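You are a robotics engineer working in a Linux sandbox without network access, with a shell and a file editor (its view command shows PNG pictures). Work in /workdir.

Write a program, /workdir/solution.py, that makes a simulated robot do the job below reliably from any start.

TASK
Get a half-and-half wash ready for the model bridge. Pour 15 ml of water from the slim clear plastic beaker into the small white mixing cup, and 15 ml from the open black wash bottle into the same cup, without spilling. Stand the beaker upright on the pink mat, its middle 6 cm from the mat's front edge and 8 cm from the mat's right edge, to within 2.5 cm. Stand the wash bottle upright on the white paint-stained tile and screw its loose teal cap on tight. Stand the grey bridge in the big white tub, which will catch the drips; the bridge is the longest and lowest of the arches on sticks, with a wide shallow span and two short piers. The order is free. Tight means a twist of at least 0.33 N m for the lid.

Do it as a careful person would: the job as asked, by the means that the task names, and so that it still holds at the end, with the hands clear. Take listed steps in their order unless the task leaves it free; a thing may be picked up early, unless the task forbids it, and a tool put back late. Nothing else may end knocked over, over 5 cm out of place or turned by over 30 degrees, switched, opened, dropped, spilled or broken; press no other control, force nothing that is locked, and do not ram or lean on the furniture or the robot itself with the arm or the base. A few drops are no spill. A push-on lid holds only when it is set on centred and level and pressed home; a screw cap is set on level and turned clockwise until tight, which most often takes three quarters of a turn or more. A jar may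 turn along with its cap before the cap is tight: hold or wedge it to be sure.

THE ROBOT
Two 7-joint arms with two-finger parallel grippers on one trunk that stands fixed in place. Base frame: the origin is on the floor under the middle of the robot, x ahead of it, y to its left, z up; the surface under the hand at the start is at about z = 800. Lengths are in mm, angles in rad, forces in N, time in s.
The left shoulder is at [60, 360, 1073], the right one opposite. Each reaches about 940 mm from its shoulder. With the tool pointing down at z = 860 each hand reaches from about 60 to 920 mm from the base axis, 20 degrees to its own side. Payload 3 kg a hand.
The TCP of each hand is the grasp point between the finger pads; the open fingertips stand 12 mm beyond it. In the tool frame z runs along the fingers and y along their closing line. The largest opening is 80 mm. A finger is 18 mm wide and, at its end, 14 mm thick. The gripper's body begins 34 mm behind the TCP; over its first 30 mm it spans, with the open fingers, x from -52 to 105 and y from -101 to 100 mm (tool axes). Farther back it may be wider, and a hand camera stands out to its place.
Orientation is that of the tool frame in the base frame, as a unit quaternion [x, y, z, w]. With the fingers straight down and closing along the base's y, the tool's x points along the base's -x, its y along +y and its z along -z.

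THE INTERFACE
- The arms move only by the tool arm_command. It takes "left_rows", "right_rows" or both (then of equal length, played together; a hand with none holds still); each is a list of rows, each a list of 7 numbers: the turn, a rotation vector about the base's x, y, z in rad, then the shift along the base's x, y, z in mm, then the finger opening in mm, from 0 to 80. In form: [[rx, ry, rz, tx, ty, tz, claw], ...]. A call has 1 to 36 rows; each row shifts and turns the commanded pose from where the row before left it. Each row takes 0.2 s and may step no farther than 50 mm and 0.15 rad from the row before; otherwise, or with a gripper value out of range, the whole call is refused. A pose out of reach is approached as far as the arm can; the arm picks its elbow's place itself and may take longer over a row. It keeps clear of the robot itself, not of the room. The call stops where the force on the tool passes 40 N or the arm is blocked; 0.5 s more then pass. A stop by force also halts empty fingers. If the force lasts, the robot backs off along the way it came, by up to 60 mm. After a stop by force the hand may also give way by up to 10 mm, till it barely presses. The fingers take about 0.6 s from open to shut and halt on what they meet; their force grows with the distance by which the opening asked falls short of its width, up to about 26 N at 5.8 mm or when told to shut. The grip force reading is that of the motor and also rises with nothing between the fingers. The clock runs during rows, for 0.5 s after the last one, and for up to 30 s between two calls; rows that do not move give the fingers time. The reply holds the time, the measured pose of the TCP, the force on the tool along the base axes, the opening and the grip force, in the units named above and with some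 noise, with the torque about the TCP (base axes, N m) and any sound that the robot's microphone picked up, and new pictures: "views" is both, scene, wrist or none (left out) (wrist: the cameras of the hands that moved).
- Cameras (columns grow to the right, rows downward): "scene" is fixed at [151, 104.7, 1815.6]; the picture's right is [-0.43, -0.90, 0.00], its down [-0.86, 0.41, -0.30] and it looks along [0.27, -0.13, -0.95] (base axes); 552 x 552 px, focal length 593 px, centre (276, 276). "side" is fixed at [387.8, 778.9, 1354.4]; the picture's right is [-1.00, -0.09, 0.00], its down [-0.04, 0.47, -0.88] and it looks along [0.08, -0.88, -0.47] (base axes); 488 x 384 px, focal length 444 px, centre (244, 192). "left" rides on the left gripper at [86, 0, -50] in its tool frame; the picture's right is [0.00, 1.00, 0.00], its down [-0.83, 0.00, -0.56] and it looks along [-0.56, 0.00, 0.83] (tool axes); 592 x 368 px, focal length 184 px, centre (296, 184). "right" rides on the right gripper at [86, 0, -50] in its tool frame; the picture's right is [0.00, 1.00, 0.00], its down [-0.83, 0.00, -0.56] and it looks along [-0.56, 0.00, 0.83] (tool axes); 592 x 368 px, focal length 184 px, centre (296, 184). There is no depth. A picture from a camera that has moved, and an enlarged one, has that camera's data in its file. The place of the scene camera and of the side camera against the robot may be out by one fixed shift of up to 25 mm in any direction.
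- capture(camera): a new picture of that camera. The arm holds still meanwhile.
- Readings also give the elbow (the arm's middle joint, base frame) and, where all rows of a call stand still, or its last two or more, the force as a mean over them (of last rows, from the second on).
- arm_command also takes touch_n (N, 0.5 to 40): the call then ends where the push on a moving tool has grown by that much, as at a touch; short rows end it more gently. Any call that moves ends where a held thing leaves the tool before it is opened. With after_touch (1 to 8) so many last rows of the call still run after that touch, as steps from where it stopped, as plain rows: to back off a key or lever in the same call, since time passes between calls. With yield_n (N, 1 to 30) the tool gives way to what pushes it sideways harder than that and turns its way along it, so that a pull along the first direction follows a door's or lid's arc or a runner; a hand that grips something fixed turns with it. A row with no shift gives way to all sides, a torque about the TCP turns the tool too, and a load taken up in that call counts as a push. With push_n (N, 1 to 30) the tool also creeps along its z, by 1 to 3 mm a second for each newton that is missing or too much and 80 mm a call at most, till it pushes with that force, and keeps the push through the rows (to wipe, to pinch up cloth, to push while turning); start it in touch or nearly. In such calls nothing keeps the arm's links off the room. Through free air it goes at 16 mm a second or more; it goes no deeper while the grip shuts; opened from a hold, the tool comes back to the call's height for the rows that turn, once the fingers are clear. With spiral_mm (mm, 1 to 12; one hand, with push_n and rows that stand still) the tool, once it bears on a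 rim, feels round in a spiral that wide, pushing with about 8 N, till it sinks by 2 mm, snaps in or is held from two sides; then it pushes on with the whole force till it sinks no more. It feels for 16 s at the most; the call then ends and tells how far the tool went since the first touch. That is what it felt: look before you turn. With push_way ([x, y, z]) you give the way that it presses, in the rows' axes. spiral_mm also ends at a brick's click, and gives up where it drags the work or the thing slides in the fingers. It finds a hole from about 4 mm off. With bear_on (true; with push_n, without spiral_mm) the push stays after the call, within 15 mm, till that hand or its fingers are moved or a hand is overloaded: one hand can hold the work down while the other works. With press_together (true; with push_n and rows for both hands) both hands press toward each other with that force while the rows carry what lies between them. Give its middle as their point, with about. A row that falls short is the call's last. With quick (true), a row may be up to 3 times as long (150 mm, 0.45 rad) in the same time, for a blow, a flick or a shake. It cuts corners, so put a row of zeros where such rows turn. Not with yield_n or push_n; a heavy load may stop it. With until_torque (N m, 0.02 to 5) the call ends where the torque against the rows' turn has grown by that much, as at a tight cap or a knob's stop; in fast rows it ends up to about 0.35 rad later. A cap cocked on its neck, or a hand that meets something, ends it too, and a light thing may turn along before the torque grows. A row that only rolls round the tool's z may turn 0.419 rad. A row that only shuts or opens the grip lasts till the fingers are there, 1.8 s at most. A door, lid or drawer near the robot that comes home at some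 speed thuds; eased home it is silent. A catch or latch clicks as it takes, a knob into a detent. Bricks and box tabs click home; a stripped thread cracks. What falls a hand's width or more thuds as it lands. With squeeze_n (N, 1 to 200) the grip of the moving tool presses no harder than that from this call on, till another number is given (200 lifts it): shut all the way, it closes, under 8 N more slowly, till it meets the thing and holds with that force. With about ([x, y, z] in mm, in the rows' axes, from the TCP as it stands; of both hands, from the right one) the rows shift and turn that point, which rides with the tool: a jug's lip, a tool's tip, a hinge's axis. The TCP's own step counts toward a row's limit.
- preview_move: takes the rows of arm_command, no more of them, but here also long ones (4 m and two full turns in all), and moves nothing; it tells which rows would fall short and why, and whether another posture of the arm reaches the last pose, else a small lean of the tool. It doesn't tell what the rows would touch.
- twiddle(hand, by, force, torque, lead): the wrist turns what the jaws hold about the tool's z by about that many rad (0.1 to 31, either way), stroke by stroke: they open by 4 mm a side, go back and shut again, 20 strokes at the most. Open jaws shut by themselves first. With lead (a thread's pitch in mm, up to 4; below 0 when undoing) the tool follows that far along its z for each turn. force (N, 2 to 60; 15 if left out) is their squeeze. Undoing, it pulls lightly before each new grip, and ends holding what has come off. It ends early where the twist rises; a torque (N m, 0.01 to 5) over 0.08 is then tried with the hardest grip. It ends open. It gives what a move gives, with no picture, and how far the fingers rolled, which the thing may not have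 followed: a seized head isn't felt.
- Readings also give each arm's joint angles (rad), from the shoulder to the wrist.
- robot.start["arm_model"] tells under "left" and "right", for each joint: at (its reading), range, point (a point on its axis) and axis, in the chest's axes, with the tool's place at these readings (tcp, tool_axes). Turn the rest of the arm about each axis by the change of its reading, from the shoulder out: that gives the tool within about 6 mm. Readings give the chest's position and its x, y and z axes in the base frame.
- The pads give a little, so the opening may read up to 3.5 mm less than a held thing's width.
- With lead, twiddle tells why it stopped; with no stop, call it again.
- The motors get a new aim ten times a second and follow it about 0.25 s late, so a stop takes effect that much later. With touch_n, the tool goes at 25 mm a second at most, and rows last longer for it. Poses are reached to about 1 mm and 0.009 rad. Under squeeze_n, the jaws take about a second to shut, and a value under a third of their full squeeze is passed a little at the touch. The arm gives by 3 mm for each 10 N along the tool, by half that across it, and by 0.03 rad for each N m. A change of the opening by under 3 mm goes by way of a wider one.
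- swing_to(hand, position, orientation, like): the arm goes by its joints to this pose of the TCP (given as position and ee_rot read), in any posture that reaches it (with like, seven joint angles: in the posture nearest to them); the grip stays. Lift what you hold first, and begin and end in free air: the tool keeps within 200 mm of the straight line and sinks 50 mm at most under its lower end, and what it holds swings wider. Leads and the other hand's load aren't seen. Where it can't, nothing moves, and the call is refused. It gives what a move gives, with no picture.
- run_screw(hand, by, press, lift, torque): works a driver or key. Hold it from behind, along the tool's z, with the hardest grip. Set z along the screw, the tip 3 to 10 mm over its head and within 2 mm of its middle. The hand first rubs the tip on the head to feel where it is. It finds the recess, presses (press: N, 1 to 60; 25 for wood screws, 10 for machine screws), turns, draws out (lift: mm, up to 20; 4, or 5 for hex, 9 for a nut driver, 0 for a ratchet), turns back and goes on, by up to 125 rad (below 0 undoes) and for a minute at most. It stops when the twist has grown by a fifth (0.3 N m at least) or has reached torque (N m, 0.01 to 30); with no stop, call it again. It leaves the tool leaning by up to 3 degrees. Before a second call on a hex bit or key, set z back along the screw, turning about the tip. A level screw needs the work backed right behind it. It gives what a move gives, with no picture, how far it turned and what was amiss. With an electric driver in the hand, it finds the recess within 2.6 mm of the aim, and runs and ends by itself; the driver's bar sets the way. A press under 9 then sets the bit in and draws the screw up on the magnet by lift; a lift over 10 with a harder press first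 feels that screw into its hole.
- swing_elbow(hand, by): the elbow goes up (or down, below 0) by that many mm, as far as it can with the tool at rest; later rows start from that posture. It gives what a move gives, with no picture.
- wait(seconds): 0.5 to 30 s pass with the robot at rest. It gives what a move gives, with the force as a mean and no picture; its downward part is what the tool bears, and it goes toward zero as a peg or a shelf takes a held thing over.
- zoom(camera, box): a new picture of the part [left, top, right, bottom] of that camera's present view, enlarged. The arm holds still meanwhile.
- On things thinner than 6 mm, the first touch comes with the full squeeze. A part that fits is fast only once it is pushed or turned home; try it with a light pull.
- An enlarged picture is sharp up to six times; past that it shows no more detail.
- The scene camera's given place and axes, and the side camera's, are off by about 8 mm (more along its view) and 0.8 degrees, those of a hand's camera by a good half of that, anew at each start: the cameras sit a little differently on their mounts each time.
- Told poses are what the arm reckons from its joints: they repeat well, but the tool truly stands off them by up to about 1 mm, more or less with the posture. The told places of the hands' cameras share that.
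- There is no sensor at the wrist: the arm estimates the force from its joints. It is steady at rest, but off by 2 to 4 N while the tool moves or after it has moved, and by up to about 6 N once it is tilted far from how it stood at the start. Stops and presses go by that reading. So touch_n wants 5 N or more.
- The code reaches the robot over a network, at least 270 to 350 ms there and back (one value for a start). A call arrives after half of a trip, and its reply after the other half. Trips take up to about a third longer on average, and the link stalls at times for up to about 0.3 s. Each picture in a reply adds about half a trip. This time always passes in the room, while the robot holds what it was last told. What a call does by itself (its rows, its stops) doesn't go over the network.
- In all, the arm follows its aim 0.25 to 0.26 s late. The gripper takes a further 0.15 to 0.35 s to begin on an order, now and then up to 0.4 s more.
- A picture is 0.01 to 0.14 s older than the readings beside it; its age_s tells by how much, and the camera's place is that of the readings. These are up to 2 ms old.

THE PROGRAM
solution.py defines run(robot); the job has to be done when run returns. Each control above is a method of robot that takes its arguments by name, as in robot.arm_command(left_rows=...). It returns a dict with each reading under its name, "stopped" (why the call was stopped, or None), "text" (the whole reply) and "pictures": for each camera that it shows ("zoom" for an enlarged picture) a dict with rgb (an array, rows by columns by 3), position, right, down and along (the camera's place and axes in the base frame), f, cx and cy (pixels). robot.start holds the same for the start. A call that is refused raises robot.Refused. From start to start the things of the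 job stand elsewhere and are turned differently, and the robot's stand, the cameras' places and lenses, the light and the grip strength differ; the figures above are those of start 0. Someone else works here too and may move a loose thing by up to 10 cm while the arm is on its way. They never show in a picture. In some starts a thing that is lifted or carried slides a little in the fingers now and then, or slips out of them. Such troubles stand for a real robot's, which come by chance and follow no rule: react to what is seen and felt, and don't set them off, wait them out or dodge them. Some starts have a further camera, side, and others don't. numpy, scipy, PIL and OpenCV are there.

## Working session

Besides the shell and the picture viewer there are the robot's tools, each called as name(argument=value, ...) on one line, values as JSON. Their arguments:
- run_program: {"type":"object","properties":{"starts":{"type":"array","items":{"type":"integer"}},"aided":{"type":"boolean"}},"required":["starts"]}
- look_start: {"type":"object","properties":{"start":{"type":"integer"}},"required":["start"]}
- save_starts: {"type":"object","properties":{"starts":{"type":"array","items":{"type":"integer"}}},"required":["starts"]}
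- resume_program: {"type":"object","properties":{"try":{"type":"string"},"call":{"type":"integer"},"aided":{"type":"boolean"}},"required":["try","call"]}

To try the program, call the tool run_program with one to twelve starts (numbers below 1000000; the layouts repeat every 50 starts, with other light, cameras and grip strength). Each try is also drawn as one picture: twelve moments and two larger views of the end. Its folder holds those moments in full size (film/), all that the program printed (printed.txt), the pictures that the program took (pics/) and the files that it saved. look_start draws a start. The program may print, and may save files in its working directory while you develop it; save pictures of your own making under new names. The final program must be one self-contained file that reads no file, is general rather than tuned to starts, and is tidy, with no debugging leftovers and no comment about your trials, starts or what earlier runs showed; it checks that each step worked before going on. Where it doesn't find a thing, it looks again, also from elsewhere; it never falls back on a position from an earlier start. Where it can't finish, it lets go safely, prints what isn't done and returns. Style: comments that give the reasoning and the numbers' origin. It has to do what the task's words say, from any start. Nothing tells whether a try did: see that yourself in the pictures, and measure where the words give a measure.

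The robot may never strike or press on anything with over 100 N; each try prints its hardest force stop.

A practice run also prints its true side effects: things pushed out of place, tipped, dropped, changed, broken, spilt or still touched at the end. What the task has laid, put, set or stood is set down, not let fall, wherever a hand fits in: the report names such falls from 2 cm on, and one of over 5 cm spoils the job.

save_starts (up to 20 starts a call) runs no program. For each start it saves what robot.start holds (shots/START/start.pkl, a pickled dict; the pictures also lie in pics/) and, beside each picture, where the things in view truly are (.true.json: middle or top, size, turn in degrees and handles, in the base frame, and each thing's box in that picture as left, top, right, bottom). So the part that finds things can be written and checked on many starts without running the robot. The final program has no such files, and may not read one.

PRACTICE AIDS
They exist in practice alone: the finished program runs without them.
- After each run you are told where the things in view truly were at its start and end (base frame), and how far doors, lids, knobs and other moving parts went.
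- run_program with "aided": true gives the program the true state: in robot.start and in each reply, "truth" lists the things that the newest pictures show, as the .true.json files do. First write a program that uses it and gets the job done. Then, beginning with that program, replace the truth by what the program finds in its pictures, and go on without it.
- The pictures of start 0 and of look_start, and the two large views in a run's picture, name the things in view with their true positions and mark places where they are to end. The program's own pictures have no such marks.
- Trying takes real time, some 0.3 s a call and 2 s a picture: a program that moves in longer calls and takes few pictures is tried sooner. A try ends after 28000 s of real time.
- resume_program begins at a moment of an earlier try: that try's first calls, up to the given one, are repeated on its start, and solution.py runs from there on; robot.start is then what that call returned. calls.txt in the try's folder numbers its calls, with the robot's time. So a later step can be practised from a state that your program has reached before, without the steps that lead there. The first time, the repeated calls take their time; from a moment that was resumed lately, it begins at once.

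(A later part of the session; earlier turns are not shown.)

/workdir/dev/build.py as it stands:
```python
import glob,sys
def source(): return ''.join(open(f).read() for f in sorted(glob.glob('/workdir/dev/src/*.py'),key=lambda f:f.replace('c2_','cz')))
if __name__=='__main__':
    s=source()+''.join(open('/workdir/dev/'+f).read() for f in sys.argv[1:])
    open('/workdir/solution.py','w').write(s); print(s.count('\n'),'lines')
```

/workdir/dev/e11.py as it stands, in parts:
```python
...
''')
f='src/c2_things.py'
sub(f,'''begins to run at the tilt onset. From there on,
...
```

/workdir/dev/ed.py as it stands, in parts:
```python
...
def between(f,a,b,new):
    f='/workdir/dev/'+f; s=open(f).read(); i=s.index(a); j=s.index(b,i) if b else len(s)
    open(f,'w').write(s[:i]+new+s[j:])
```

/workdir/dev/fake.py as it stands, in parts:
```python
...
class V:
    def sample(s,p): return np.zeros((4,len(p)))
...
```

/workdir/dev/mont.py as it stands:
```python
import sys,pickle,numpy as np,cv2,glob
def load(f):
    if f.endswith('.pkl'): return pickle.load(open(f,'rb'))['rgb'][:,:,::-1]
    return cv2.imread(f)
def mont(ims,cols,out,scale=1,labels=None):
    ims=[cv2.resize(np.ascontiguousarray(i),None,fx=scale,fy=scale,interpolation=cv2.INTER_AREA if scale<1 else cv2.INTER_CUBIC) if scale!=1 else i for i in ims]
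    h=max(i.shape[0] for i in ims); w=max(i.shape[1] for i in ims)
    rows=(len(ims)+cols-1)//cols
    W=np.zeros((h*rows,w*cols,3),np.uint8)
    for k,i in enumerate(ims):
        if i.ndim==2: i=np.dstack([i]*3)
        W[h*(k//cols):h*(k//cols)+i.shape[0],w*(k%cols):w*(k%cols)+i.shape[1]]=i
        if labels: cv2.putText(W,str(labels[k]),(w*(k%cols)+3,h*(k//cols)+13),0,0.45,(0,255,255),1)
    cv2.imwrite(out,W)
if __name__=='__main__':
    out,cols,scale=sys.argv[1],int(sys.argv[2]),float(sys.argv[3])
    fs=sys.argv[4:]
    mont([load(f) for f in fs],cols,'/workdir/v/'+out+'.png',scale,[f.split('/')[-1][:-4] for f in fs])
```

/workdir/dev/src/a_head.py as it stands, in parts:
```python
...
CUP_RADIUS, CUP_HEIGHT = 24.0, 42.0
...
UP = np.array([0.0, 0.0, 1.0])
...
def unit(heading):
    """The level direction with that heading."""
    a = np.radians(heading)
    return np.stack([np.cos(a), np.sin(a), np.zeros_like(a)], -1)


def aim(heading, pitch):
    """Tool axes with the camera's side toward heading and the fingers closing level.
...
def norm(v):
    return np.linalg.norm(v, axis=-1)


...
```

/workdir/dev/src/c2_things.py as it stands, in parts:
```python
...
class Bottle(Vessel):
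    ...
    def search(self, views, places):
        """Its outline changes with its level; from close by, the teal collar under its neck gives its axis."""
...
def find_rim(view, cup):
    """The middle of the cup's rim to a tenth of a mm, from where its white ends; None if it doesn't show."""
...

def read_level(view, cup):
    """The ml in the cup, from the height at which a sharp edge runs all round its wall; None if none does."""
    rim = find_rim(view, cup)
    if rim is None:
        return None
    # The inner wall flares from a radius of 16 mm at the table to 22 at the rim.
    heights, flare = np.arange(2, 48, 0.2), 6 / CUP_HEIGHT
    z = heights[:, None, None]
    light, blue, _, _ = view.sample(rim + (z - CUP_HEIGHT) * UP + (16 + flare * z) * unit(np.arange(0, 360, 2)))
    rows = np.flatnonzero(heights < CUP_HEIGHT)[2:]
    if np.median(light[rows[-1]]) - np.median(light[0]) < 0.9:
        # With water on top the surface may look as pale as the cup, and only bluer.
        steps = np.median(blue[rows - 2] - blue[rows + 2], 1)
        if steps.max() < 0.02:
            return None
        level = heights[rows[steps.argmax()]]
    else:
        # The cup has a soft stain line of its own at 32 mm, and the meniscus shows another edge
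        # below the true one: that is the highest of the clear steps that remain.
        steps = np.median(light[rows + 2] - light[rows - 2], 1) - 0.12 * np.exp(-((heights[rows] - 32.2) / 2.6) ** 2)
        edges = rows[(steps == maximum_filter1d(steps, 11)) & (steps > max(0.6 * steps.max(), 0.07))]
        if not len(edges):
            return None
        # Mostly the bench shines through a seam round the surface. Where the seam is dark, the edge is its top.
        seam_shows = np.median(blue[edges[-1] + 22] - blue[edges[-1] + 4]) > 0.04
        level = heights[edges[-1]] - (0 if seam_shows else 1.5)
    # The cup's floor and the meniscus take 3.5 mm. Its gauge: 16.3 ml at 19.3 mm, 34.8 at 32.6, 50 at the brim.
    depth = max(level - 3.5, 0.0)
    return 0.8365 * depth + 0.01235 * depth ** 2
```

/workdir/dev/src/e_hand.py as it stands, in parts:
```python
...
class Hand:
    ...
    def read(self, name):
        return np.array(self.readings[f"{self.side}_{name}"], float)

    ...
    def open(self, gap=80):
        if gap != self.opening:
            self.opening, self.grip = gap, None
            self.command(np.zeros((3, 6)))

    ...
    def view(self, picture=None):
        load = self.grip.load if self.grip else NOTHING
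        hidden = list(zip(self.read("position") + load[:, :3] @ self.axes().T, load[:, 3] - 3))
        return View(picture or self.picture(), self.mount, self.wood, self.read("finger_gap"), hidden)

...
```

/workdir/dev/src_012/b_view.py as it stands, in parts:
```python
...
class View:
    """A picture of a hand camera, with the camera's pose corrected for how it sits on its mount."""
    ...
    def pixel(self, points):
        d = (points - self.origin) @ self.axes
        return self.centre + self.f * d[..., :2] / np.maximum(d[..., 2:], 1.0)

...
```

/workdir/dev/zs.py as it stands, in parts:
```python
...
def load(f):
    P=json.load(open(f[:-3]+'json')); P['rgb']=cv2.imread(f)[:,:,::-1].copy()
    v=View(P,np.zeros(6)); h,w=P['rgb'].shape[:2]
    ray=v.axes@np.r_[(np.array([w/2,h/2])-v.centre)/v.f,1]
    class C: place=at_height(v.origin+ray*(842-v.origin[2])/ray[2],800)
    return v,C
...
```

```bash
cd /workdir/dev; cat > mkheld.py <<'EOF'
from zs import *
out=[]
for d in sorted(glob.glob('../runs/0[2-9][0-9]_*')):
    try: L=open(d+'/log.txt').readlines()
    except OSError: continue
    k=0
    for l in L:
        if '/shut ' in l: k+=1
        w=l.split()
        if len(w)>1 and w[1].endswith('picture') and ('pour/' in w[1] or 'lift_off' in w[1]):
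            try: P=pickle.load(open(d+'/p%03d.pkl'%int(w[0]),'rb'))
            except OSError: continue
            if not P['grip'] or P['grip'][0] not in('bottle','beaker'): continue
            m=re.search(r'HELD \[([^]]*)\] tilt (\S+)/(\S+)',l)
            s=P['side']; st=P['state']
            out.append(dict(tag=d[8:11]+'/'+d.split('start')[1]+'/'+w[0],k=(d,k),pic={q:P[q] for q in('rgb','position','right','down','along','f','cx','cy')},mount=P['mount'],wood=P['wood'],
               name=P['grip'][0],point=P['grip'][1],pitch=P['grip'][2],tcp=np.array(st[s+'_position']),axes=Rotation.from_quat(st[s+'_ee_rot']).as_matrix(),gap=st[s+'_finger_gap'],
               true=m and np.array(m[1].split(),float),piv=m and m[2]!='None' and float(m[2])-abs(float(m[3])),where=w[1]))
pickle.dump(out,open('held.pkl','wb')); print(len(out),sum(o['true'] is not None for o in out))
EOF
python3 mkheld.py
cat > evh.py <<'EOF'
from zs import *
np.set_printoptions(precision=1,suppress=True,linewidth=220)
H=pickle.load(open('held.pkl','rb'))
def samp(h,p):
    if 'v' not in h: h['v']=View(h['pic'],h['mount'],h['wood'],h['gap'])
    return h['v'].sample(h['tcp']+(p-h['point'])@aim(0,h['pitch'])@h['axes'].T)
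SH=np.stack(np.meshgrid(np.arange(-5,5.1,.5),np.arange(-2,2.1,.5),np.arange(-12,5.1,.5),indexing='ij'),-1).reshape(-1,1,3)
def seat(h):
    W=unit(np.arange(0,360,10))
    if h['name']=='beaker':
        a,b=[samp(h,SH+72*UP+(27.5+d)*W) for d in(-1,1)]
        s=np.clip((a-b)[1],-.05,.15).mean(1)
    else:
        a,b,c=[samp(h,SH+73.5*UP+r*W) for r in(14.8,16.2,18)]
        s=(a[1]+b[1]).mean(1)/2
    return SH[s.argmax(),0],s.max()
if __name__=='__main__':
  for name in('beaker','bottle'):
    for k,L in itertools.groupby([h for h in H if h['name']==name and h['tag'][:3]>=sys.argv[1]],key=lambda h:h['k']):
        L=list(L); o=[]
        for h in L[:6]:
            x,s=seat(h); h.pop('v'); o.append('%4.1f,%4.1f'%(x[0],x[2])+('' if h['true'] is None else '(%.0f/%.0f)'%(h['true'][2],h['piv'])))
        print(name[:2],L[0]['tag'][:7],L[0]['pitch'],*o)
EOF
python3 evh.py 044 | cut -c1-150
```

```text
668 668
be 045/232 62  0.0, 1.0(1/1) -1.5, 0.0(0/0) -2.0, 0.5(0/0) -1.5, 0.0(1/0) -1.0, 0.5(-0/0) -1.0, 0.5(0/0)
be 045/233 62  0.5, 1.5(0/0)  0.5, 0.5(0/0)  0.5, 1.5(-0/0)  0.5, 1.0(-0/0) -0.5, 2.0(-0/0)  1.0, 0.5(-0/0)
be 045/234 62 -0.5, 1.5(-1/0) -0.5, 1.0(-0/0) -0.5, 1.5(-0/0)  0.0, 1.0(-1/0) -0.5, 1.0(-1/0) -0.5, 1.0(-1/0)
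be 045/236 52  0.5, 1.5(0/0)  0.5, 1.5(0/0)  0.0, 2.0(1/0)  0.5, 2.0(0/0)  0.5, 2.0(0/0)  0.5, 2.0(0/0)
be 045/237 62  0.0, 3.0(0/0)  0.0, 2.5(0/0) -0.5, 2.5(0/0) -0.5, 2.5(0/0)  0.5, 2.5(-0/0) -0.5, 2.0(0/0)
be 045/238 62  1.0, 1.5(0/0)  1.0, 1.0(-0/0)  1.0, 2.0(-0/0)  0.5, 2.5(-0/0)  3.5, 5.0(7/4)  3.5, 5.0(6/4)
be 045/240 62  0.0,-0.5(-1/0)  0.5, 0.0(-1/0)  0.5,-0.5(-1/0)  0.5, 0.0(-1/0)  0.5,-0.5(-0/0)  0.5,-0.5(-1/0)
be 045/241 62 -0.5, 1.0(-0/1)  0.0, 1.5(-0/0)  0.0, 1.0(-1/0) -0.5, 2.0(-0/0)  0.0, 2.0(0/0) -0.5, 1.5(-0/0)
be 046/232 62  0.5, 1.0(0/1) -0.5, 0.5(0/0) -0.5, 0.5(1/0) -0.5, 0.0(0/0) -0.5, 0.0(1/0) -0.5, 0.0(1/0)
be 046/233 62  0.0, 2.5(0/1)  0.5, 0.5(-1/-1)  0.5, 2.0(1/0) -0.5, 3.5(1/0)  0.5, 2.0(0/0)  0.5, 2.0(1/0)
be 046/234 62 -0.5, 2.0(-1/0) -0.5, 1.5(-0/0)  0.0, 1.5(-0/0) -0.5, 1.5(-0/0)  0.0, 1.0(-1/0)  0.0, 1.0(-0/0)
be 046/235 62  0.5, 1.5(0/0)  0.0, 1.5(1/-1)  0.0, 2.0(-0/0)  0.5, 2.0(0/0)  0.5, 2.0(0/0)  0.5, 2.0(0/0)
be 046/236 52  1.0, 1.5(-0/1)  1.0, 2.0(-0/0)  0.5, 1.0(0/0)  0.5, 1.5(-0/0)  0.5, 2.0(-1/0)  1.0, 2.0(0/0)
be 046/237 62  0.0, 2.5(0/0)  0.0, 3.0(-0/0)  0.5, 1.5(-1/0) -0.5, 3.5(-0/0) -0.5, 3.0(-0/0) -0.5, 3.0(-0/0)
be 046/239 62  1.5, 0.5(-1/1)  1.5, 1.0(-1/0)  1.0, 1.5(-0/0)  1.5, 0.0(-0/0)  1.0, 1.0(-1/1)  1.5, 0.5(-0/0)
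be 046/241 62  0.0, 2.0(0/0)  0.0, 3.0(1/0) -0.5, 2.5(0/0) -0.5, 2.5(1/0) -0.5, 2.0(0/0)  0.0, 2.0(-0/0)
bo 045/232 62  0.0,-2.5(-0/1)  0.0,-4.0(0/0)  0.0,-3.5(-0/0)  0.0, 0.5(0/0)  0.0,-1.0(-0/0)  0.0, 0.5(-0/0)
bo 045/233 62  0.0, 0.0(0/1)  0.0, 0.0(1/0)  0.0, 0.0(0/0)  0.5, 0.0(-0/0)  0.0, 0.5(0/0)  1.0,-1.0(-0/0)
bo 045/234 62  1.5, 0.0(0/1)  2.5,-4.0(-0/0)  2.0,-2.5(0/1)  2.0, 0.0(-0/0)  2.0, 0.0(-0/0)  2.0, 0.0(-0/0)
bo 045/236 62  1.0,-0.5(-0/0) -0.5,-9.5(-5/-1) -0.5,-8.0(-5/-4) -0.5,-6.5(-5/-3) -0.5,-6.5(-4/-3) -1.0,-5.5(-5/-3)
bo 045/237 62  1.5,-4.5(-0/0)  1.5,-2.5(-1/0)  2.0,-2.5(-1/0)  1.5,-0.5(-1/0)  2.0,-1.0(-1/0)  2.0,-0.5(-1/0)
bo 045/238 62  1.0, 0.0(-0/0)  2.0,-5.0(-0/-1)  1.0,-2.0(1/0)  1.0,-1.0(0/0)  1.0, 0.0(1/0)  1.0,-1.0(0/-1)
bo 045/240 62  0.5,-2.5(0/0)  1.0,-3.0(-0/0)  0.5,-3.5(0/0)  1.0,-1.5(-0/0)  0.5,-2.5(0/0)  1.0,-1.5(0/0)
bo 045/241 62  0.5,-1.0(-1/0)  0.0,-5.0(-1/0) -0.5,-2.5(-0/0)  0.0,-1.0(-0/0) -0.5,-0.5(-0/0) -0.5,-1.0(-1/0)
bo 046/232 62  0.5,-3.5(0/0)  0.5,-3.5(-0/0)  0.5,-3.0(0/0)  0.5, 0.0(-0/0)  1.0,-0.5(-0/0)
bo 046/233 62  0.0, 0.0(1/0)  1.0,-4.0(0/0)  1.0,-4.0(0/0)  0.0, 0.5(0/0)  0.5,-0.5(-0/0)
bo 046/234 62  0.5,-1.0(-0/0)  2.0,-4.5(-1/0)  1.5,-5.0(-1/0)  2.0,-2.5(-0/0)  1.5,-2.5(-1/0)
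bo 046/235 62  0.0,-1.0(-1/0)  0.0,-3.0(-1/0) -0.5,-2.0(-0/-1)  0.0,-1.0(0/-1)  0.0, 0.0(-0/-1)
bo 046/236 62  2.0,-5.0(-1/0)  0.5,-5.5(-1/0)  0.5,-4.5(-2/0)  0.5,-2.0(-1/0)  0.5,-2.0(-1/0)
bo 046/237 62  1.5,-5.0(0/0)  0.5,-0.5(1/0)  1.0,-0.5(1/0)  1.0, 1.0(1/1)  1.0, 1.0(0/0)
bo 046/239 62  0.5,-1.5(-0/0) -1.0,-4.5(-0/0)  0.0,-5.0(-1/0)  0.5,-2.5(0/0)  0.0,-2.5(-0/0)
bo 046/241 62  0.0,-0.5(-1/0) -0.5,-2.0(-0/0) -0.5,-2.5(0/0)  0.0,-0.5(0/0)  0.0,-1.0(-0/0)
bo 047/232 62  0.5,-3.5(-0/0)  0.5,-4.0(-1/0)  0.5,-3.5(-0/0)  0.5,-4.0(-0/0)  0.5,-1.5(-0/0)  1.0,-2.0(-0/0)
bo 047/233 62 -0.5,-0.5(0/1)  0.5,-3.5(-0/0)  1.0,-4.0(-0/0)  0.0,-1.5(-0/0)  0.0,-0.5(0/0)  0.0,-1.0(-0/1)
bo 047/234 62  0.0, 0.0(0/1)  1.5,-3.0(0/0)  1.5,-3.0(0/0)  1.5,-3.0(0/0)  2.0,-2.5(0/0)  2.0,-1.5(-0/0)
bo 047/235 62  0.5,-0.5(-1/0)
bo 047/239 62  0.5,-0.5(-0/0)  1.0,-5.5(0/0)  0.5,-4.5(0/0)  0.5,-5.0(0/0)  1.0,-2.0(-0/0)  1.0,-2.5(0/0)
bo 047/241 62  1.0,-0.5(0/0)  0.5,-2.0(-0/0)  0.0,-2.0(0/0)  0.5,-2.0(0/0)  1.0,-0.5(1/0)  0.5,-0.5(0/0)
```

```bash
cd /workdir/dev; cat > evh2.py <<'EOF'
from evh import *
SH=np.stack(np.meshgrid(np.arange(-5,5.1,.5),np.arange(-1.5,1.6,.5),np.arange(-10,10.1,1),indexing='ij'),-1).reshape(-1,1,3)
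W=unit(np.arange(0,360,10))
def seat(h,r,z,mode,d=1):
    a,b=[samp(h,SH+z*UP+(r+e)*W)[:3] for e in(-d,d)]
    if mode=='blue': s=np.clip((a-b)[1],-.05,.15 if h['name']=='beaker' else 1).mean(1)
    if mode=='med': s=np.median((a-b)[1],1)
    if mode=='log': s=np.log(np.linalg.norm(a-b,axis=0)+.05).mean(1)
    if mode=='sqrt': x=(a-b)[1]; s=(np.sign(x)*np.sqrt(np.abs(x))).mean(1)
    w=np.maximum(s-(s.max()-.15*(s.max()-np.median(s))),0)
    return w@SH[:,0]/w.sum()
for name,opts in (('beaker',[(27.5,72,m,d) for m in('blue','med','log','sqrt') for d in(.6,1)]),('bottle',[(r,z,m,d) for r,z in((17,73.5),(14,90)) for m in('blue','med','log','sqrt') for d in(.6,1)])):
    R=[]
    for k,L in itertools.groupby([h for h in H if h['name']==name and h['tag'][:3]>='034'],key=lambda h:h['k']):
        L=list(L); i=[j for j,h in enumerate(L) if h['where'].endswith('pour/picture')]
        if not i: continue
        L=L[i[0]-1:]; X=[]
        for h in L: X.append([seat(h,*o) for o in opts]); h.pop('v')
        X=np.array(X)
        for j in range(1,len(L)): R.append((L[j]['tag'],L[j]['true'][2]-L[j-1]['true'][2],norm(X[j]-X[j-1])))
    t=np.array([abs(r[1])>2.5 for r in R]); E=np.array([r[2] for r in R])
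    print(name,len(R),[(r[0],round(r[1],1)) for r in R if abs(r[1])>2.5])
    for o,e in zip(opts,E.T): print('  ',o,np.percentile(e[~t],[50,90,98,100]),e[t])
EOF
python3 evh2.py
```

```text
beaker 118 [('045/238/81', np.float64(6.8))]
   (27.5, 72, 'blue', 0.6) [0.4 0.7 1.1 1.3] [5.4]
   (27.5, 72, 'blue', 1) [0.4 0.7 1.  1.6] [6.]
   (27.5, 72, 'med', 0.6) [0.4 0.8 1.1 3. ] [5.2]
   (27.5, 72, 'med', 1) [ 0.5  2.7 10.5 12.1] [5.9]
   (27.5, 72, 'log', 0.6) [0.4 0.9 1.3 5.1] [5.8]
   (27.5, 72, 'log', 1) [0.5 2.6 7.4 9.5] [5.7]
   (27.5, 72, 'sqrt', 0.6) [0.4 0.7 1.  1.3] [5.7]
   (27.5, 72, 'sqrt', 1) [0.4 0.7 1.2 1.5] [5.9]
bottle 124 []
   (17, 73.5, 'blue', 0.6) [ 0.5  2.4  8.2 10.7] []
   (17, 73.5, 'blue', 1) [0.5 1.8 6.7 8.6] []
   (17, 73.5, 'med', 0.6) [ 0.7  3.6 10.  10.8] []
   (17, 73.5, 'med', 1) [0.8 2.7 7.1 9.1] []
   (17, 73.5, 'log', 0.6) [ 2.2  8.7 14.6 18.2] []
   (17, 73.5, 'log', 1) [ 2.9  9.4 16.2 16.5] []
   (17, 73.5, 'sqrt', 0.6) [ 0.5  2.8  6.1 10.3] []
   (17, 73.5, 'sqrt', 1) [0.6 1.7 5.2 6.5] []
   (14, 90, 'blue', 0.6) [0.5 1.9 6.1 8.6] []
   (14, 90, 'blue', 1) [0.5 1.4 5.1 6.5] []
   (14, 90, 'med', 0.6) [0.7 3.1 7.3 8.6] []
   (14, 90, 'med', 1) [0.6 2.5 5.9 7. ] []
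   (14, 90, 'log', 0.6) [ 2.5  7.6 13.  14.4] []
   (14, 90, 'log', 1) [ 1.8  5.7  7.9 10.8] []
   (14, 90, 'sqrt', 0.6) [0.5 1.8 4.7 6.5] []
   (14, 90, 'sqrt', 1) [0.5 1.3 3.8 4.4] []
```

```bash
cd /workdir/dev; cat > sh1.py <<'EOF'
from evh import *
ims=[];tags=[]
for h in [h for h in H if h['name']=='bottle' and h['tag'][:7] in('045/232','045/236','046/239')]:
    samp(h,np.zeros((1,3))); v=h['v']; to=lambda p:h['tcp']+(p-h['point'])@aim(0,h['pitch'])@h['axes'].T
    c=v.pixel(to(80*UP)).round().astype(int); im=v.rgb[max(c[1]-60,0):c[1]+60,c[0]-60:c[0]+60,::-1]
    im=cv2.resize(np.uint8(255*(im/255)**.6),None,fx=2.5,fy=2.5,interpolation=cv2.INTER_CUBIC)
    for r,z,col in((14,90,(0,0,255)),(17,73.5,(0,255,0))):
        for q in v.pixel(to(z*UP+r*unit(np.arange(0,360,45)+z))): cv2.circle(im,tuple(np.int32((q-[c[0]-60,max(c[1]-60,0)]+.5)*2.5)),1,col,-1)
    ims.append(im); tags.append(h['tag'])
mont(ims,6,'../v/p.png',1,tags)
EOF
python3 sh1.py
```

```text
(no output)
```

View /workdir/v/p.png

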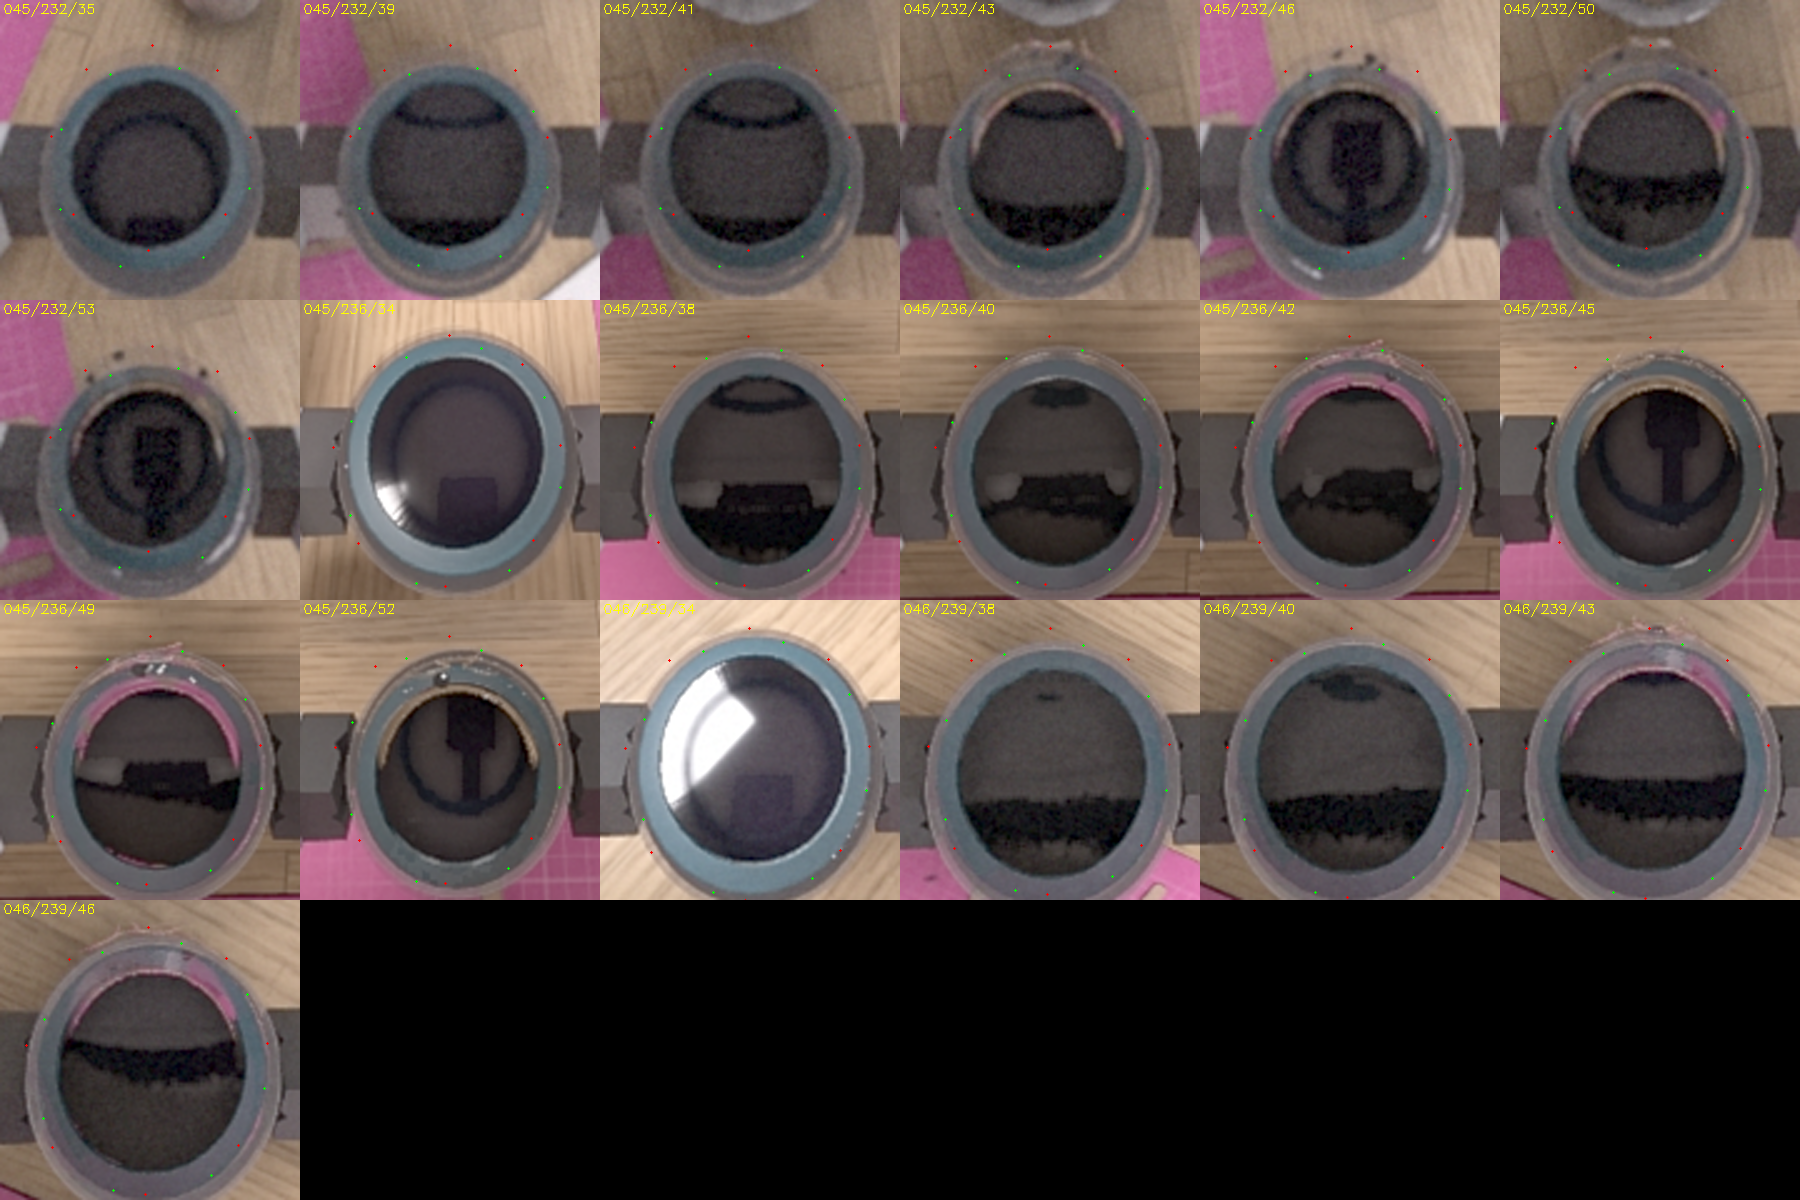

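```bash
cd /workdir/dev; cat > evh2.py <<'EOF'
from evh import *
SH=np.mgrid[-6:6.1:.5,-3:3.1:.5,-10:10.1:1].reshape(3,-1).T[:,None]
def seat(h,r,z,mode,d,a0):
    W=unit(np.arange(a0,361-a0,10))
    a,b=[samp(h,SH+z*UP+(r+e)*W)[:3] for e in(-d,d)]
    if mode=='blue': s=np.clip((a-b)[1],-.05,.15).mean(1)
    if mode=='-blue': s=np.clip((b-a)[1],-.05,.3).mean(1)
    if mode=='-light': s=np.clip((b-a)[0],-.1,.8).mean(1)
    if mode=='-both': s=np.clip((b-a)[:2].sum(0),-.1,1.2).mean(1)
    if mode=='sq': x=(a-b)[1]; s=(np.sign(x)*np.sqrt(np.abs(x))).mean(1)
    if mode=='-sql': x=(b-a)[0]; s=(np.sign(x)*np.sqrt(np.abs(x))).mean(1)
    if mode=='-sqb': x=(b-a)[1]; s=(np.sign(x)*np.sqrt(np.abs(x))).mean(1)
    if mode=='-sq2': x=(b-a)[:2].sum(0); s=(np.sign(x)*np.sqrt(np.abs(x))).mean(1)
    return SH[s.argmax(),0]
for name,opts in (('beaker',[(27.5,72,m,d,0) for m in('blue','sq') for d in(.6,)]),('bottle',[(13.7,73.5,m,.6,a0) for m in('-blue','-light','-both','-sql','-sqb','-sq2') for a0 in(0,70)])):
    R=[];Q=[]
    for k,L in itertools.groupby([h for h in H if h['name']==name and h['tag'][:3]>='041'],key=lambda h:h['k']):
        L=list(L); i=[j for j,h in enumerate(L) if h['where'].endswith('pour/picture')]
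        if not i: continue
        L=L[:1]+L[i[0]-1:]; X=[]
        for h in L: X.append([seat(h,*o) for o in opts]); h.pop('v')
        X=np.array(X)
        for j in range(1,len(L)): (R if j>1 else Q).append((L[j]['tag'],L[j]['true'][2]-L[j-1]['true'][2],norm(X[j]-X[j-1])))
    for R in (R,Q):
      t=np.array([abs(r[1])>2.5 for r in R]); E=np.array([r[2] for r in R])
      print(name,len(R),[(r[0],round(r[1],1)) for r in R if abs(r[1])>2.5])
      for o,e in zip(opts,E.T): print('  ',o,np.percentile(e[~t],[50,90,98,100]),e[t])
EOF
time python3 evh2.py
```

```text
beaker 72 [('045/238/81', np.float64(6.8))]
   (27.5, 72, 'blue', 0.6, 0) [0.5 1.1 1.7 2.1] [5.1]
   (27.5, 72, 'sq', 0.6, 0) [0.5 1.1 1.2 1.2] [5.4]
beaker 24 []
   (27.5, 72, 'blue', 0.6, 0) [1.  1.4 1.7 1.8] []
   (27.5, 72, 'sq', 0.6, 0) [0.6 1.4 1.7 1.8] []
bottle 80 []
   (13.7, 73.5, '-blue', 0.6, 0) [1.3 3.1 5.2 7.1] []
   (13.7, 73.5, '-blue', 0.6, 70) [1.2 3.2 6.  8.7] []
   (13.7, 73.5, '-light', 0.6, 0) [1.2 6.  7.  7. ] []
   (13.7, 73.5, '-light', 0.6, 70) [2.1 7.  8.5 9.1] []
   (13.7, 73.5, '-both', 0.6, 0) [1.2 5.  6.  7. ] []
   (13.7, 73.5, '-both', 0.6, 70) [1.1 6.  7.5 9.1] []
   (13.7, 73.5, '-sql', 0.6, 0) [1.2 5.  6.5 7. ] []
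   (13.7, 73.5, '-sql', 0.6, 70) [1.2 7.1 8.1 8.1] []
   (13.7, 73.5, '-sqb', 0.6, 0) [1.1 3.2 5.1 5.4] []
   (13.7, 73.5, '-sqb', 0.6, 70) [1.5 3.  6.1 9.7] []
   (13.7, 73.5, '-sq2', 0.6, 0) [1.2 5.  5.1 6. ] []
   (13.7, 73.5, '-sq2', 0.6, 70) [1.1 6.  8.5 9.1] []
bottle 29 [('045/236/40', np.float64(-4.7))]
   (13.7, 73.5, '-blue', 0.6, 0) [4.1 7.2 7.4 7.5] [4.2]
   (13.7, 73.5, '-blue', 0.6, 70) [ 5.1  7.   9.  10.1] [4.2]
   (13.7, 73.5, '-light', 0.6, 0) [2.1 6.  7.5 8. ] [3.6]
   (13.7, 73.5, '-light', 0.6, 70) [ 4.2 10.  11.6 12.1] [4.2]
   (13.7, 73.5, '-both', 0.6, 0) [1.5 4.1 7.5 8. ] [4.2]
   (13.7, 73.5, '-both', 0.6, 70) [ 3.2  8.   9.5 10.1] [4.7]
   (13.7, 73.5, '-sql', 0.6, 0) [ 2.3  6.3  8.4 10. ] [4.2]
   (13.7, 73.5, '-sql', 0.6, 70) [ 5.6 10.1 11.  11. ] [3.2]
   (13.7, 73.5, '-sqb', 0.6, 0) [3.6 7.1 7.6 8. ] [3.6]
   (13.7, 73.5, '-sqb', 0.6, 70) [4.4 6.4 7.2 7.3] [3.2]
   (13.7, 73.5, '-sq2', 0.6, 0) [2.3 4.4 5.5 6. ] [5.]
   (13.7, 73.5, '-sq2', 0.6, 70) [ 3.4  9.3 10.  10.1] [3.9]
real	2m0.387s
user	1m59.571s
sys	0m5.977s
```

```bash
cd /workdir/dev; cat > evh2.py <<'EOF'
from evh import *
SH=np.mgrid[-6:6.1:.5,-4:4.1:.5,-14:10.1:1].reshape(3,-1).T[:,None]
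def seats(h,r,z,d):
    W=unit(np.arange(0,360,10))
    a,b=[samp(h,SH+z*UP+(r+e)*W)[1] for e in(-d,d)]
    x=a-b; o=[]
    for s in ((np.sign(x)*np.sqrt(np.abs(x))).mean(1),np.clip(x,-.05,.15).mean(1)):
        w=np.maximum(s-.85*s.max(),0); o+=[SH[s.argmax(),0],w@SH[:,0]/w.sum()]
    return o
for name,opts in (('beaker',[(27.5,72,d) for d in(1,1.5)]),('bottle',[(14,90,d) for d in(1,1.5)])):
    R=[];Q=[]
    for k,L in itertools.groupby([h for h in H if h['name']==name and h['tag'][:3]>='041'],key=lambda h:h['k']):
        L=list(L); i=[j for j,h in enumerate(L) if h['where'].endswith('pour/picture')]
        if not i: continue
        L=L[:1]+L[i[0]-1:]; X=[]
        for h in L: X.append(sum([seats(h,*o) for o in opts],[])); h.pop('v')
        X=np.array(X)
        for j in range(1,len(L)): (R if j>1 else Q).append((L[j]['tag'],L[j]['true'][2]-L[j-1]['true'][2],norm(X[j]-X[j-1])))
    for R in (R,Q):
      t=np.array([abs(r[1])>2.5 for r in R]); E=np.array([r[2] for r in R])
      print(name,len(R),[(r[0],round(r[1],1)) for r in R if abs(r[1])>2.5])
      for o,e in zip([(o,m) for o in opts for m in('sq','sqsoft','cl','clsoft')],E.T): print('  ',o,np.percentile(e[~t],[50,90,98,100]),e[t])
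EOF
time python3 evh2.py
```

```text
beaker 72 [('045/238/81', np.float64(6.8))]
   ((27.5, 72, 1), 'sq') [0.5 1.1 1.3 1.4] [6.2]
   ((27.5, 72, 1), 'sqsoft') [0.4 0.8 1.3 2.1] [4.1]
   ((27.5, 72, 1), 'cl') [0.7 1.2 1.9 2.3] [5.4]
   ((27.5, 72, 1), 'clsoft') [0.4 0.6 1.5 6.4] [1.1]
   ((27.5, 72, 1.5), 'sq') [ 1.1  1.5 14.  21.8] [17.4]
   ((27.5, 72, 1.5), 'sqsoft') [ 0.6  2.   9.5 12.5] [6.8]
   ((27.5, 72, 1.5), 'cl') [ 1.   1.5  2.2 22.6] [17.4]
   ((27.5, 72, 1.5), 'clsoft') [ 0.5  0.9  4.7 12.4] [6.3]
beaker 24 []
   ((27.5, 72, 1), 'sq') [0.9 1.5 1.9 2.2] []
   ((27.5, 72, 1), 'sqsoft') [0.7 1.2 1.7 2. ] []
   ((27.5, 72, 1), 'cl') [1.1 1.7 2.2 2.2] []
   ((27.5, 72, 1), 'clsoft') [0.6 1.2 1.8 2.4] []
   ((27.5, 72, 1.5), 'sq') [ 1.2  9.1 16.2 17.2] []
   ((27.5, 72, 1.5), 'sqsoft') [ 0.9  5.9  9.2 11.5] []
   ((27.5, 72, 1.5), 'cl') [ 1.2  2.  10.3 17.2] []
   ((27.5, 72, 1.5), 'clsoft') [0.8 3.4 5.4 6.1] []
bottle 80 []
   ((14, 90, 1), 'sq') [1.  2.1 5.2 6.3] []
   ((14, 90, 1), 'sqsoft') [0.7 1.5 4.1 4.3] []
   ((14, 90, 1), 'cl') [ 1.5  3.2  4.7 10.8] []
   ((14, 90, 1), 'clsoft') [0.7 2.  2.8 2.9] []
   ((14, 90, 1.5), 'sq') [1.  1.3 2.1 2.1] []
   ((14, 90, 1.5), 'sqsoft') [0.7 1.7 2.7 3.4] []
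   ((14, 90, 1.5), 'cl') [1.4 3.3 4.9 7. ] []
   ((14, 90, 1.5), 'clsoft') [0.7 1.8 3.  3.2] []
bottle 29 [('045/236/40', np.float64(-4.7))]
   ((14, 90, 1), 'sq') [1.5 3.2 4.1 5. ] [1.9]
   ((14, 90, 1), 'sqsoft') [1.5 3.1 3.7 3.8] [3.1]
   ((14, 90, 1), 'cl') [2.1 4.  4.3 4.5] [6.2]
   ((14, 90, 1), 'clsoft') [1.3 2.2 2.6 2.7] [3.5]
   ((14, 90, 1.5), 'sq') [1.2 1.9 2.3 2.3] [4.3]
   ((14, 90, 1.5), 'sqsoft') [1.4 2.1 2.8 3. ] [3.3]
   ((14, 90, 1.5), 'cl') [1.9 4.6 5.7 5.9] [4.3]
   ((14, 90, 1.5), 'clsoft') [1.3 2.3 3.1 3.2] [3.3]
real	1m4.767s
user	0m59.564s
sys	0m6.656s
```

```bash
cd /workdir/dev; cp -r src src_bak27; cat /workdir/runs/047_start232/printed.txt | head -3; cat ed.py; cat > e1.py <<'EOF'
from ed import *
between('src/c2_things.py','def read_level(view, cup):',None,'') if False else None
s=open('src/c2_things.py').read()
i=s.index('def read_level(view, cup):')
s=s[:i]+'''def read_level(view, cup):
    """The ml in the cup, from the height at which an edge runs all round its wall; None if none does."""
    rim = find_rim(view, cup)
    if rim is None:
        return None
    # The inner wall flares from a radius of 16 mm at the table to 22 at the rim.
    heights = np.arange(2, CUP_HEIGHT, 0.2)
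    z = heights[:, None, None]
    light, blue, _, _ = view.sample(rim + (z - CUP_HEIGHT) * UP + (16 + z / 7) * unit(np.arange(0, 360, 2)))
    rows = np.flatnonzero(heights < 39)[3:]         # above that lies the rim's own shade
    heights = heights[rows]
    if np.median(light[-1]) - np.median(light[0]) < 0.9:
        # With water on top the surface may look as pale as the cup, and only bluer.
        steps = np.median(blue[rows - 2] - blue[rows + 2], 1)
        if steps.max() < 0.02:
            return None
        level = heights[steps.argmax()]
    else:
        # The wall is lighter and bluer than both the wash and the seam round it, through which the
        # bench shines. Apart from the cup's own soft stain line at 33 mm, it ends at the highest step.
        white = light + 2 * blue
        steps = np.median(white[rows + 3] - white[rows - 3], 1) - np.interp(heights, (30, 33, 37), (0.02, 0.19, 0.04))
        if steps.max() < 0.07:
            return None
        weights = np.maximum(steps, 0) ** 2 * (np.abs(heights + 1 - heights[steps >= 0.07][-1]) < 2)
        level = 0.935 * weights @ heights / weights.sum()           # the seam's share
    # The cup's floor and the meniscus take 3.5 mm. Its gauge: 16.3 ml at 19.3 mm, 34.8 at 32.6, 50 at the brim.
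    depth = max(level - 3.5, 0.0)
    return 0.8365 * depth + 0.01235 * depth ** 2
'''
open('src/c2_things.py','w').write(s)
EOF
python3 e1.py; cat > ev4.py <<'EOF'
from ev2 import *
T=pickle.load(open('gt.pkl','rb'))
for run,L in itertools.groupby(D,key=lambda d:d['tag'][:7]):
    if run<'034': continue
    o=[]
    for d in L:
        v,C=load(d['f']); n=read_level(v,C); pale=np.median(d['pol'][0,238])-np.median(d['pol'][0,40])<.9
        o.append('%s%s/%s'%('p'*int(pale),'--' if n is None else '%.1f'%n,'--' if d['old'] is None else '%.0f'%d['old'])+('(e%.1f)'%d['exp'] if 'exp' in d else '(w%.1f)'%(T[d['tag']][1]/1.1) if d['tag'] in T else ''))
    print(run,*o)
EOF
python3 ev4.py
```

```text
bo pitch 62 shut 0.07 | start -0.19 peak 0.01 t 9.6 | start 0.08 peak -0.15 t 6.6 
def sub(f,a,b,count=1):
    f='/workdir/dev/'+f; s=open(f).read(); assert s.count(a)>=1,(f,a); assert count!=1 or s.count(a)==1,(f,a,s.count(a))
    open(f,'w').write(s.replace(a,b))
def between(f,a,b,new):
    f='/workdir/dev/'+f; s=open(f).read(); i=s.index(a); j=s.index(b,i) if b else len(s)
    open(f,'w').write(s[:i]+new+s[j:])
034/195 4.7/5(e6.1) 14.2/14(e15.0) 19.1/20(w6.4) p27.3/27(w12.7) p29.9/30(w15.8)
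034/198 8.2/8 13.4/13 14.1/14
034/200 5.6/6(e6.1) 16.3/14(e15.0) 21.1/22(w6.5) 30.1/32(w14.8)
034/202 7.0/7(e6.1) 16.1/17(e15.0) p22.9/23(w7.3) p30.2/30(w14.2)
034/204 5.2/5(e6.1) 14.6/15(e15.2) p21.8/22(w8.2) 30.7/32(w16.2)
034/205 6.1/6(e6.1) 13.7/14(e14.8) 15.6/15(e16.1) p22.9/23(w7.8) p29.7/30(w13.2)
034/206 6.8/8(e6.1) 14.1/14(e14.0) 15.1/14(e14.8) p21.3/21(w6.6) 30.7/32(w16.0)
034/208 4.6/3(e6.1) 16.0/14(e15.0) p21.5/22(w8.6) p29.4/29(w16.7)
035/206 6.7/7(e6.1) 14.3/15(e14.4) p20.6/23(w7.9) p30.2/30(w17.1)
035/209 4.6/3(e6.1) 15.1/15(e17.0)
035/211 5.9/5(e6.1) 13.6/13(e15.0) 16.1/16(e16.6) p26.8/27(w11.2) p31.7/32(w14.5)
035/212 5.4/6(e6.1) 16.3/14(e15.0) p19.2/19(w6.2) p28.2/28(w14.9) p29.9/30(w16.3)
035/213 5.4/6(e6.1) 17.1/17(e15.0) p22.1/22(w6.3) p29.9/30(w13.4) p31.7/32(w15.0)
035/214 5.9/5(e6.1) 13.7/13(e15.0) 16.2/17(e16.2) p22.1/22(w8.9) p28.5/28(w14.7) p31.1/31(w17.8)
035/215 6.1/7(e6.1) 14.1/15(e14.8) 20.7/22(w6.2) p27.9/28(w12.7) p31.7/32(w15.7)
036/177 6.5/7(e6.1) 14.0/15(e14.8) 16.9/18(w3.2) p31.4/31(w15.7)
036/181 6.2/7(e6.1) 14.5/14(e14.8) 17.5/19(w5.2) p28.2/28(w16.3) p31.4/31(w19.5)
036/209 4.9/4(e6.1) 14.7/15(e16.4) 24.0/25(w7.8) 27.7/27(w11.1) 29.9/31(w13.9)
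039/209 20.3/22 28.2/29 29.2/30
041/216 5.0/4 16.0/14 p19.7/20(w6.6) p27.6/28(w13.6) p28.2/28(w14.7) p30.2/30(w-1.2)
041/217 8.8/6 16.5/14 p21.8/22(w7.4) p30.2/30(w15.0)
041/219 6.0/7 14.8/16 p17.9/18(w4.4) p31.1/31(w16.1)
041/222 3.7/2 17.2/14 p21.0/21(w6.2) p30.8/31(w15.1)
041/223 4.3/5 15.5/12 p22.1/22(w5.9) p29.1/29(w12.9) p30.5/31(w13.9)
041/225 6.6/7 14.5/14 p20.2/20(w4.8) p28.8/29(w12.9)
043/222 3.8/4(e6.1) 15.4/13(e15.0) 16.2/16(e15.7) p21.0/21(w7.3) p30.2/30(w15.9)
043/225 5.6/6(e6.1) 14.8/15(e15.0) 19.7/21(w5.3) 27.6/29(w13.2)
043/227 6.5/7(e6.1) 16.2/15(e14.8) 17.7/19(w4.7) p31.1/31(w16.2)
043/228 6.5/7(e6.1) 17.5/15(e15.0) 17.7/19(w4.6) p31.7/32(w17.7)
043/229 5.9/5(e6.1) 15.2/16(e15.0) p19.2/19(w4.2) 29.0/30(w13.8)
043/230 5.6/6(e6.1) 14.8/15(e15.0) p20.2/20(w5.8) p30.8/31(w15.7)
044/232 8.9/2 16.7/16 20.8/21 25.3/25(w7.2) p36.4/36(w17.7)
044/233 7.2/7 14.7/15 23.6/24(w-14.8) 26.1/27(w-12.0) 29.0/30(w-8.9)
044/234 7.8/7 15.6/15 17.6/19(w4.4) 31.2/33(w16.0)
044/235 5.5/6 15.1/15 p21.5/22(w6.2) p30.5/31(w14.5)
044/236 --/0 16.3/16 p19.4/19(w3.2) 34.5/36(w17.9)
044/237 6.4/7 15.5/15 18.1/19(w5.6) 31.2/32(w16.6)
044/238 p--/-- 14.4/13
044/241 6.2/7 14.6/16 17.8/19(w4.2) 28.1/30(w14.2)
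045/232 1.5/1(e6.1) 15.9/9(e15.0) p21.3/21 p29.9/30
045/233 p--/-- 6.1/6 p--/-- 15.3/15 21.0/22 30.5/32
045/234 7.7/7(e6.1) 16.8/17(e15.0) p20.2/20 p30.5/31
045/236 p1.5/1 p--/-- 7.2/8 10.1/11 p18.7/19
045/237 p--/-- 5.4/6 p--/-- 14.7/15 p22.1/22 p29.9/30
045/238 p--/-- 6.0/5 p--/-- 14.4/14 p--/--
045/240 p28.8/29
045/241 6.3/7(e6.1) 14.1/15(e15.0) 16.6/18 p28.2/28
046/232 9.3/2 p--/-- 15.9/10 p--/--
046/233 6.3/7(e6.1) 14.8/16(e15.0)
046/234 6.8/6(e6.1) 16.9/17(e15.0)
046/235 p--/-- 4.7/4 p--/-- 13.9/14
046/236 6.0/7(e6.1) 16.1/17(e15.0)
046/237 8.1/7 p--/-- 15.5/15
046/241 6.7/7(e6.1) 17.6/17(e15.0)
```

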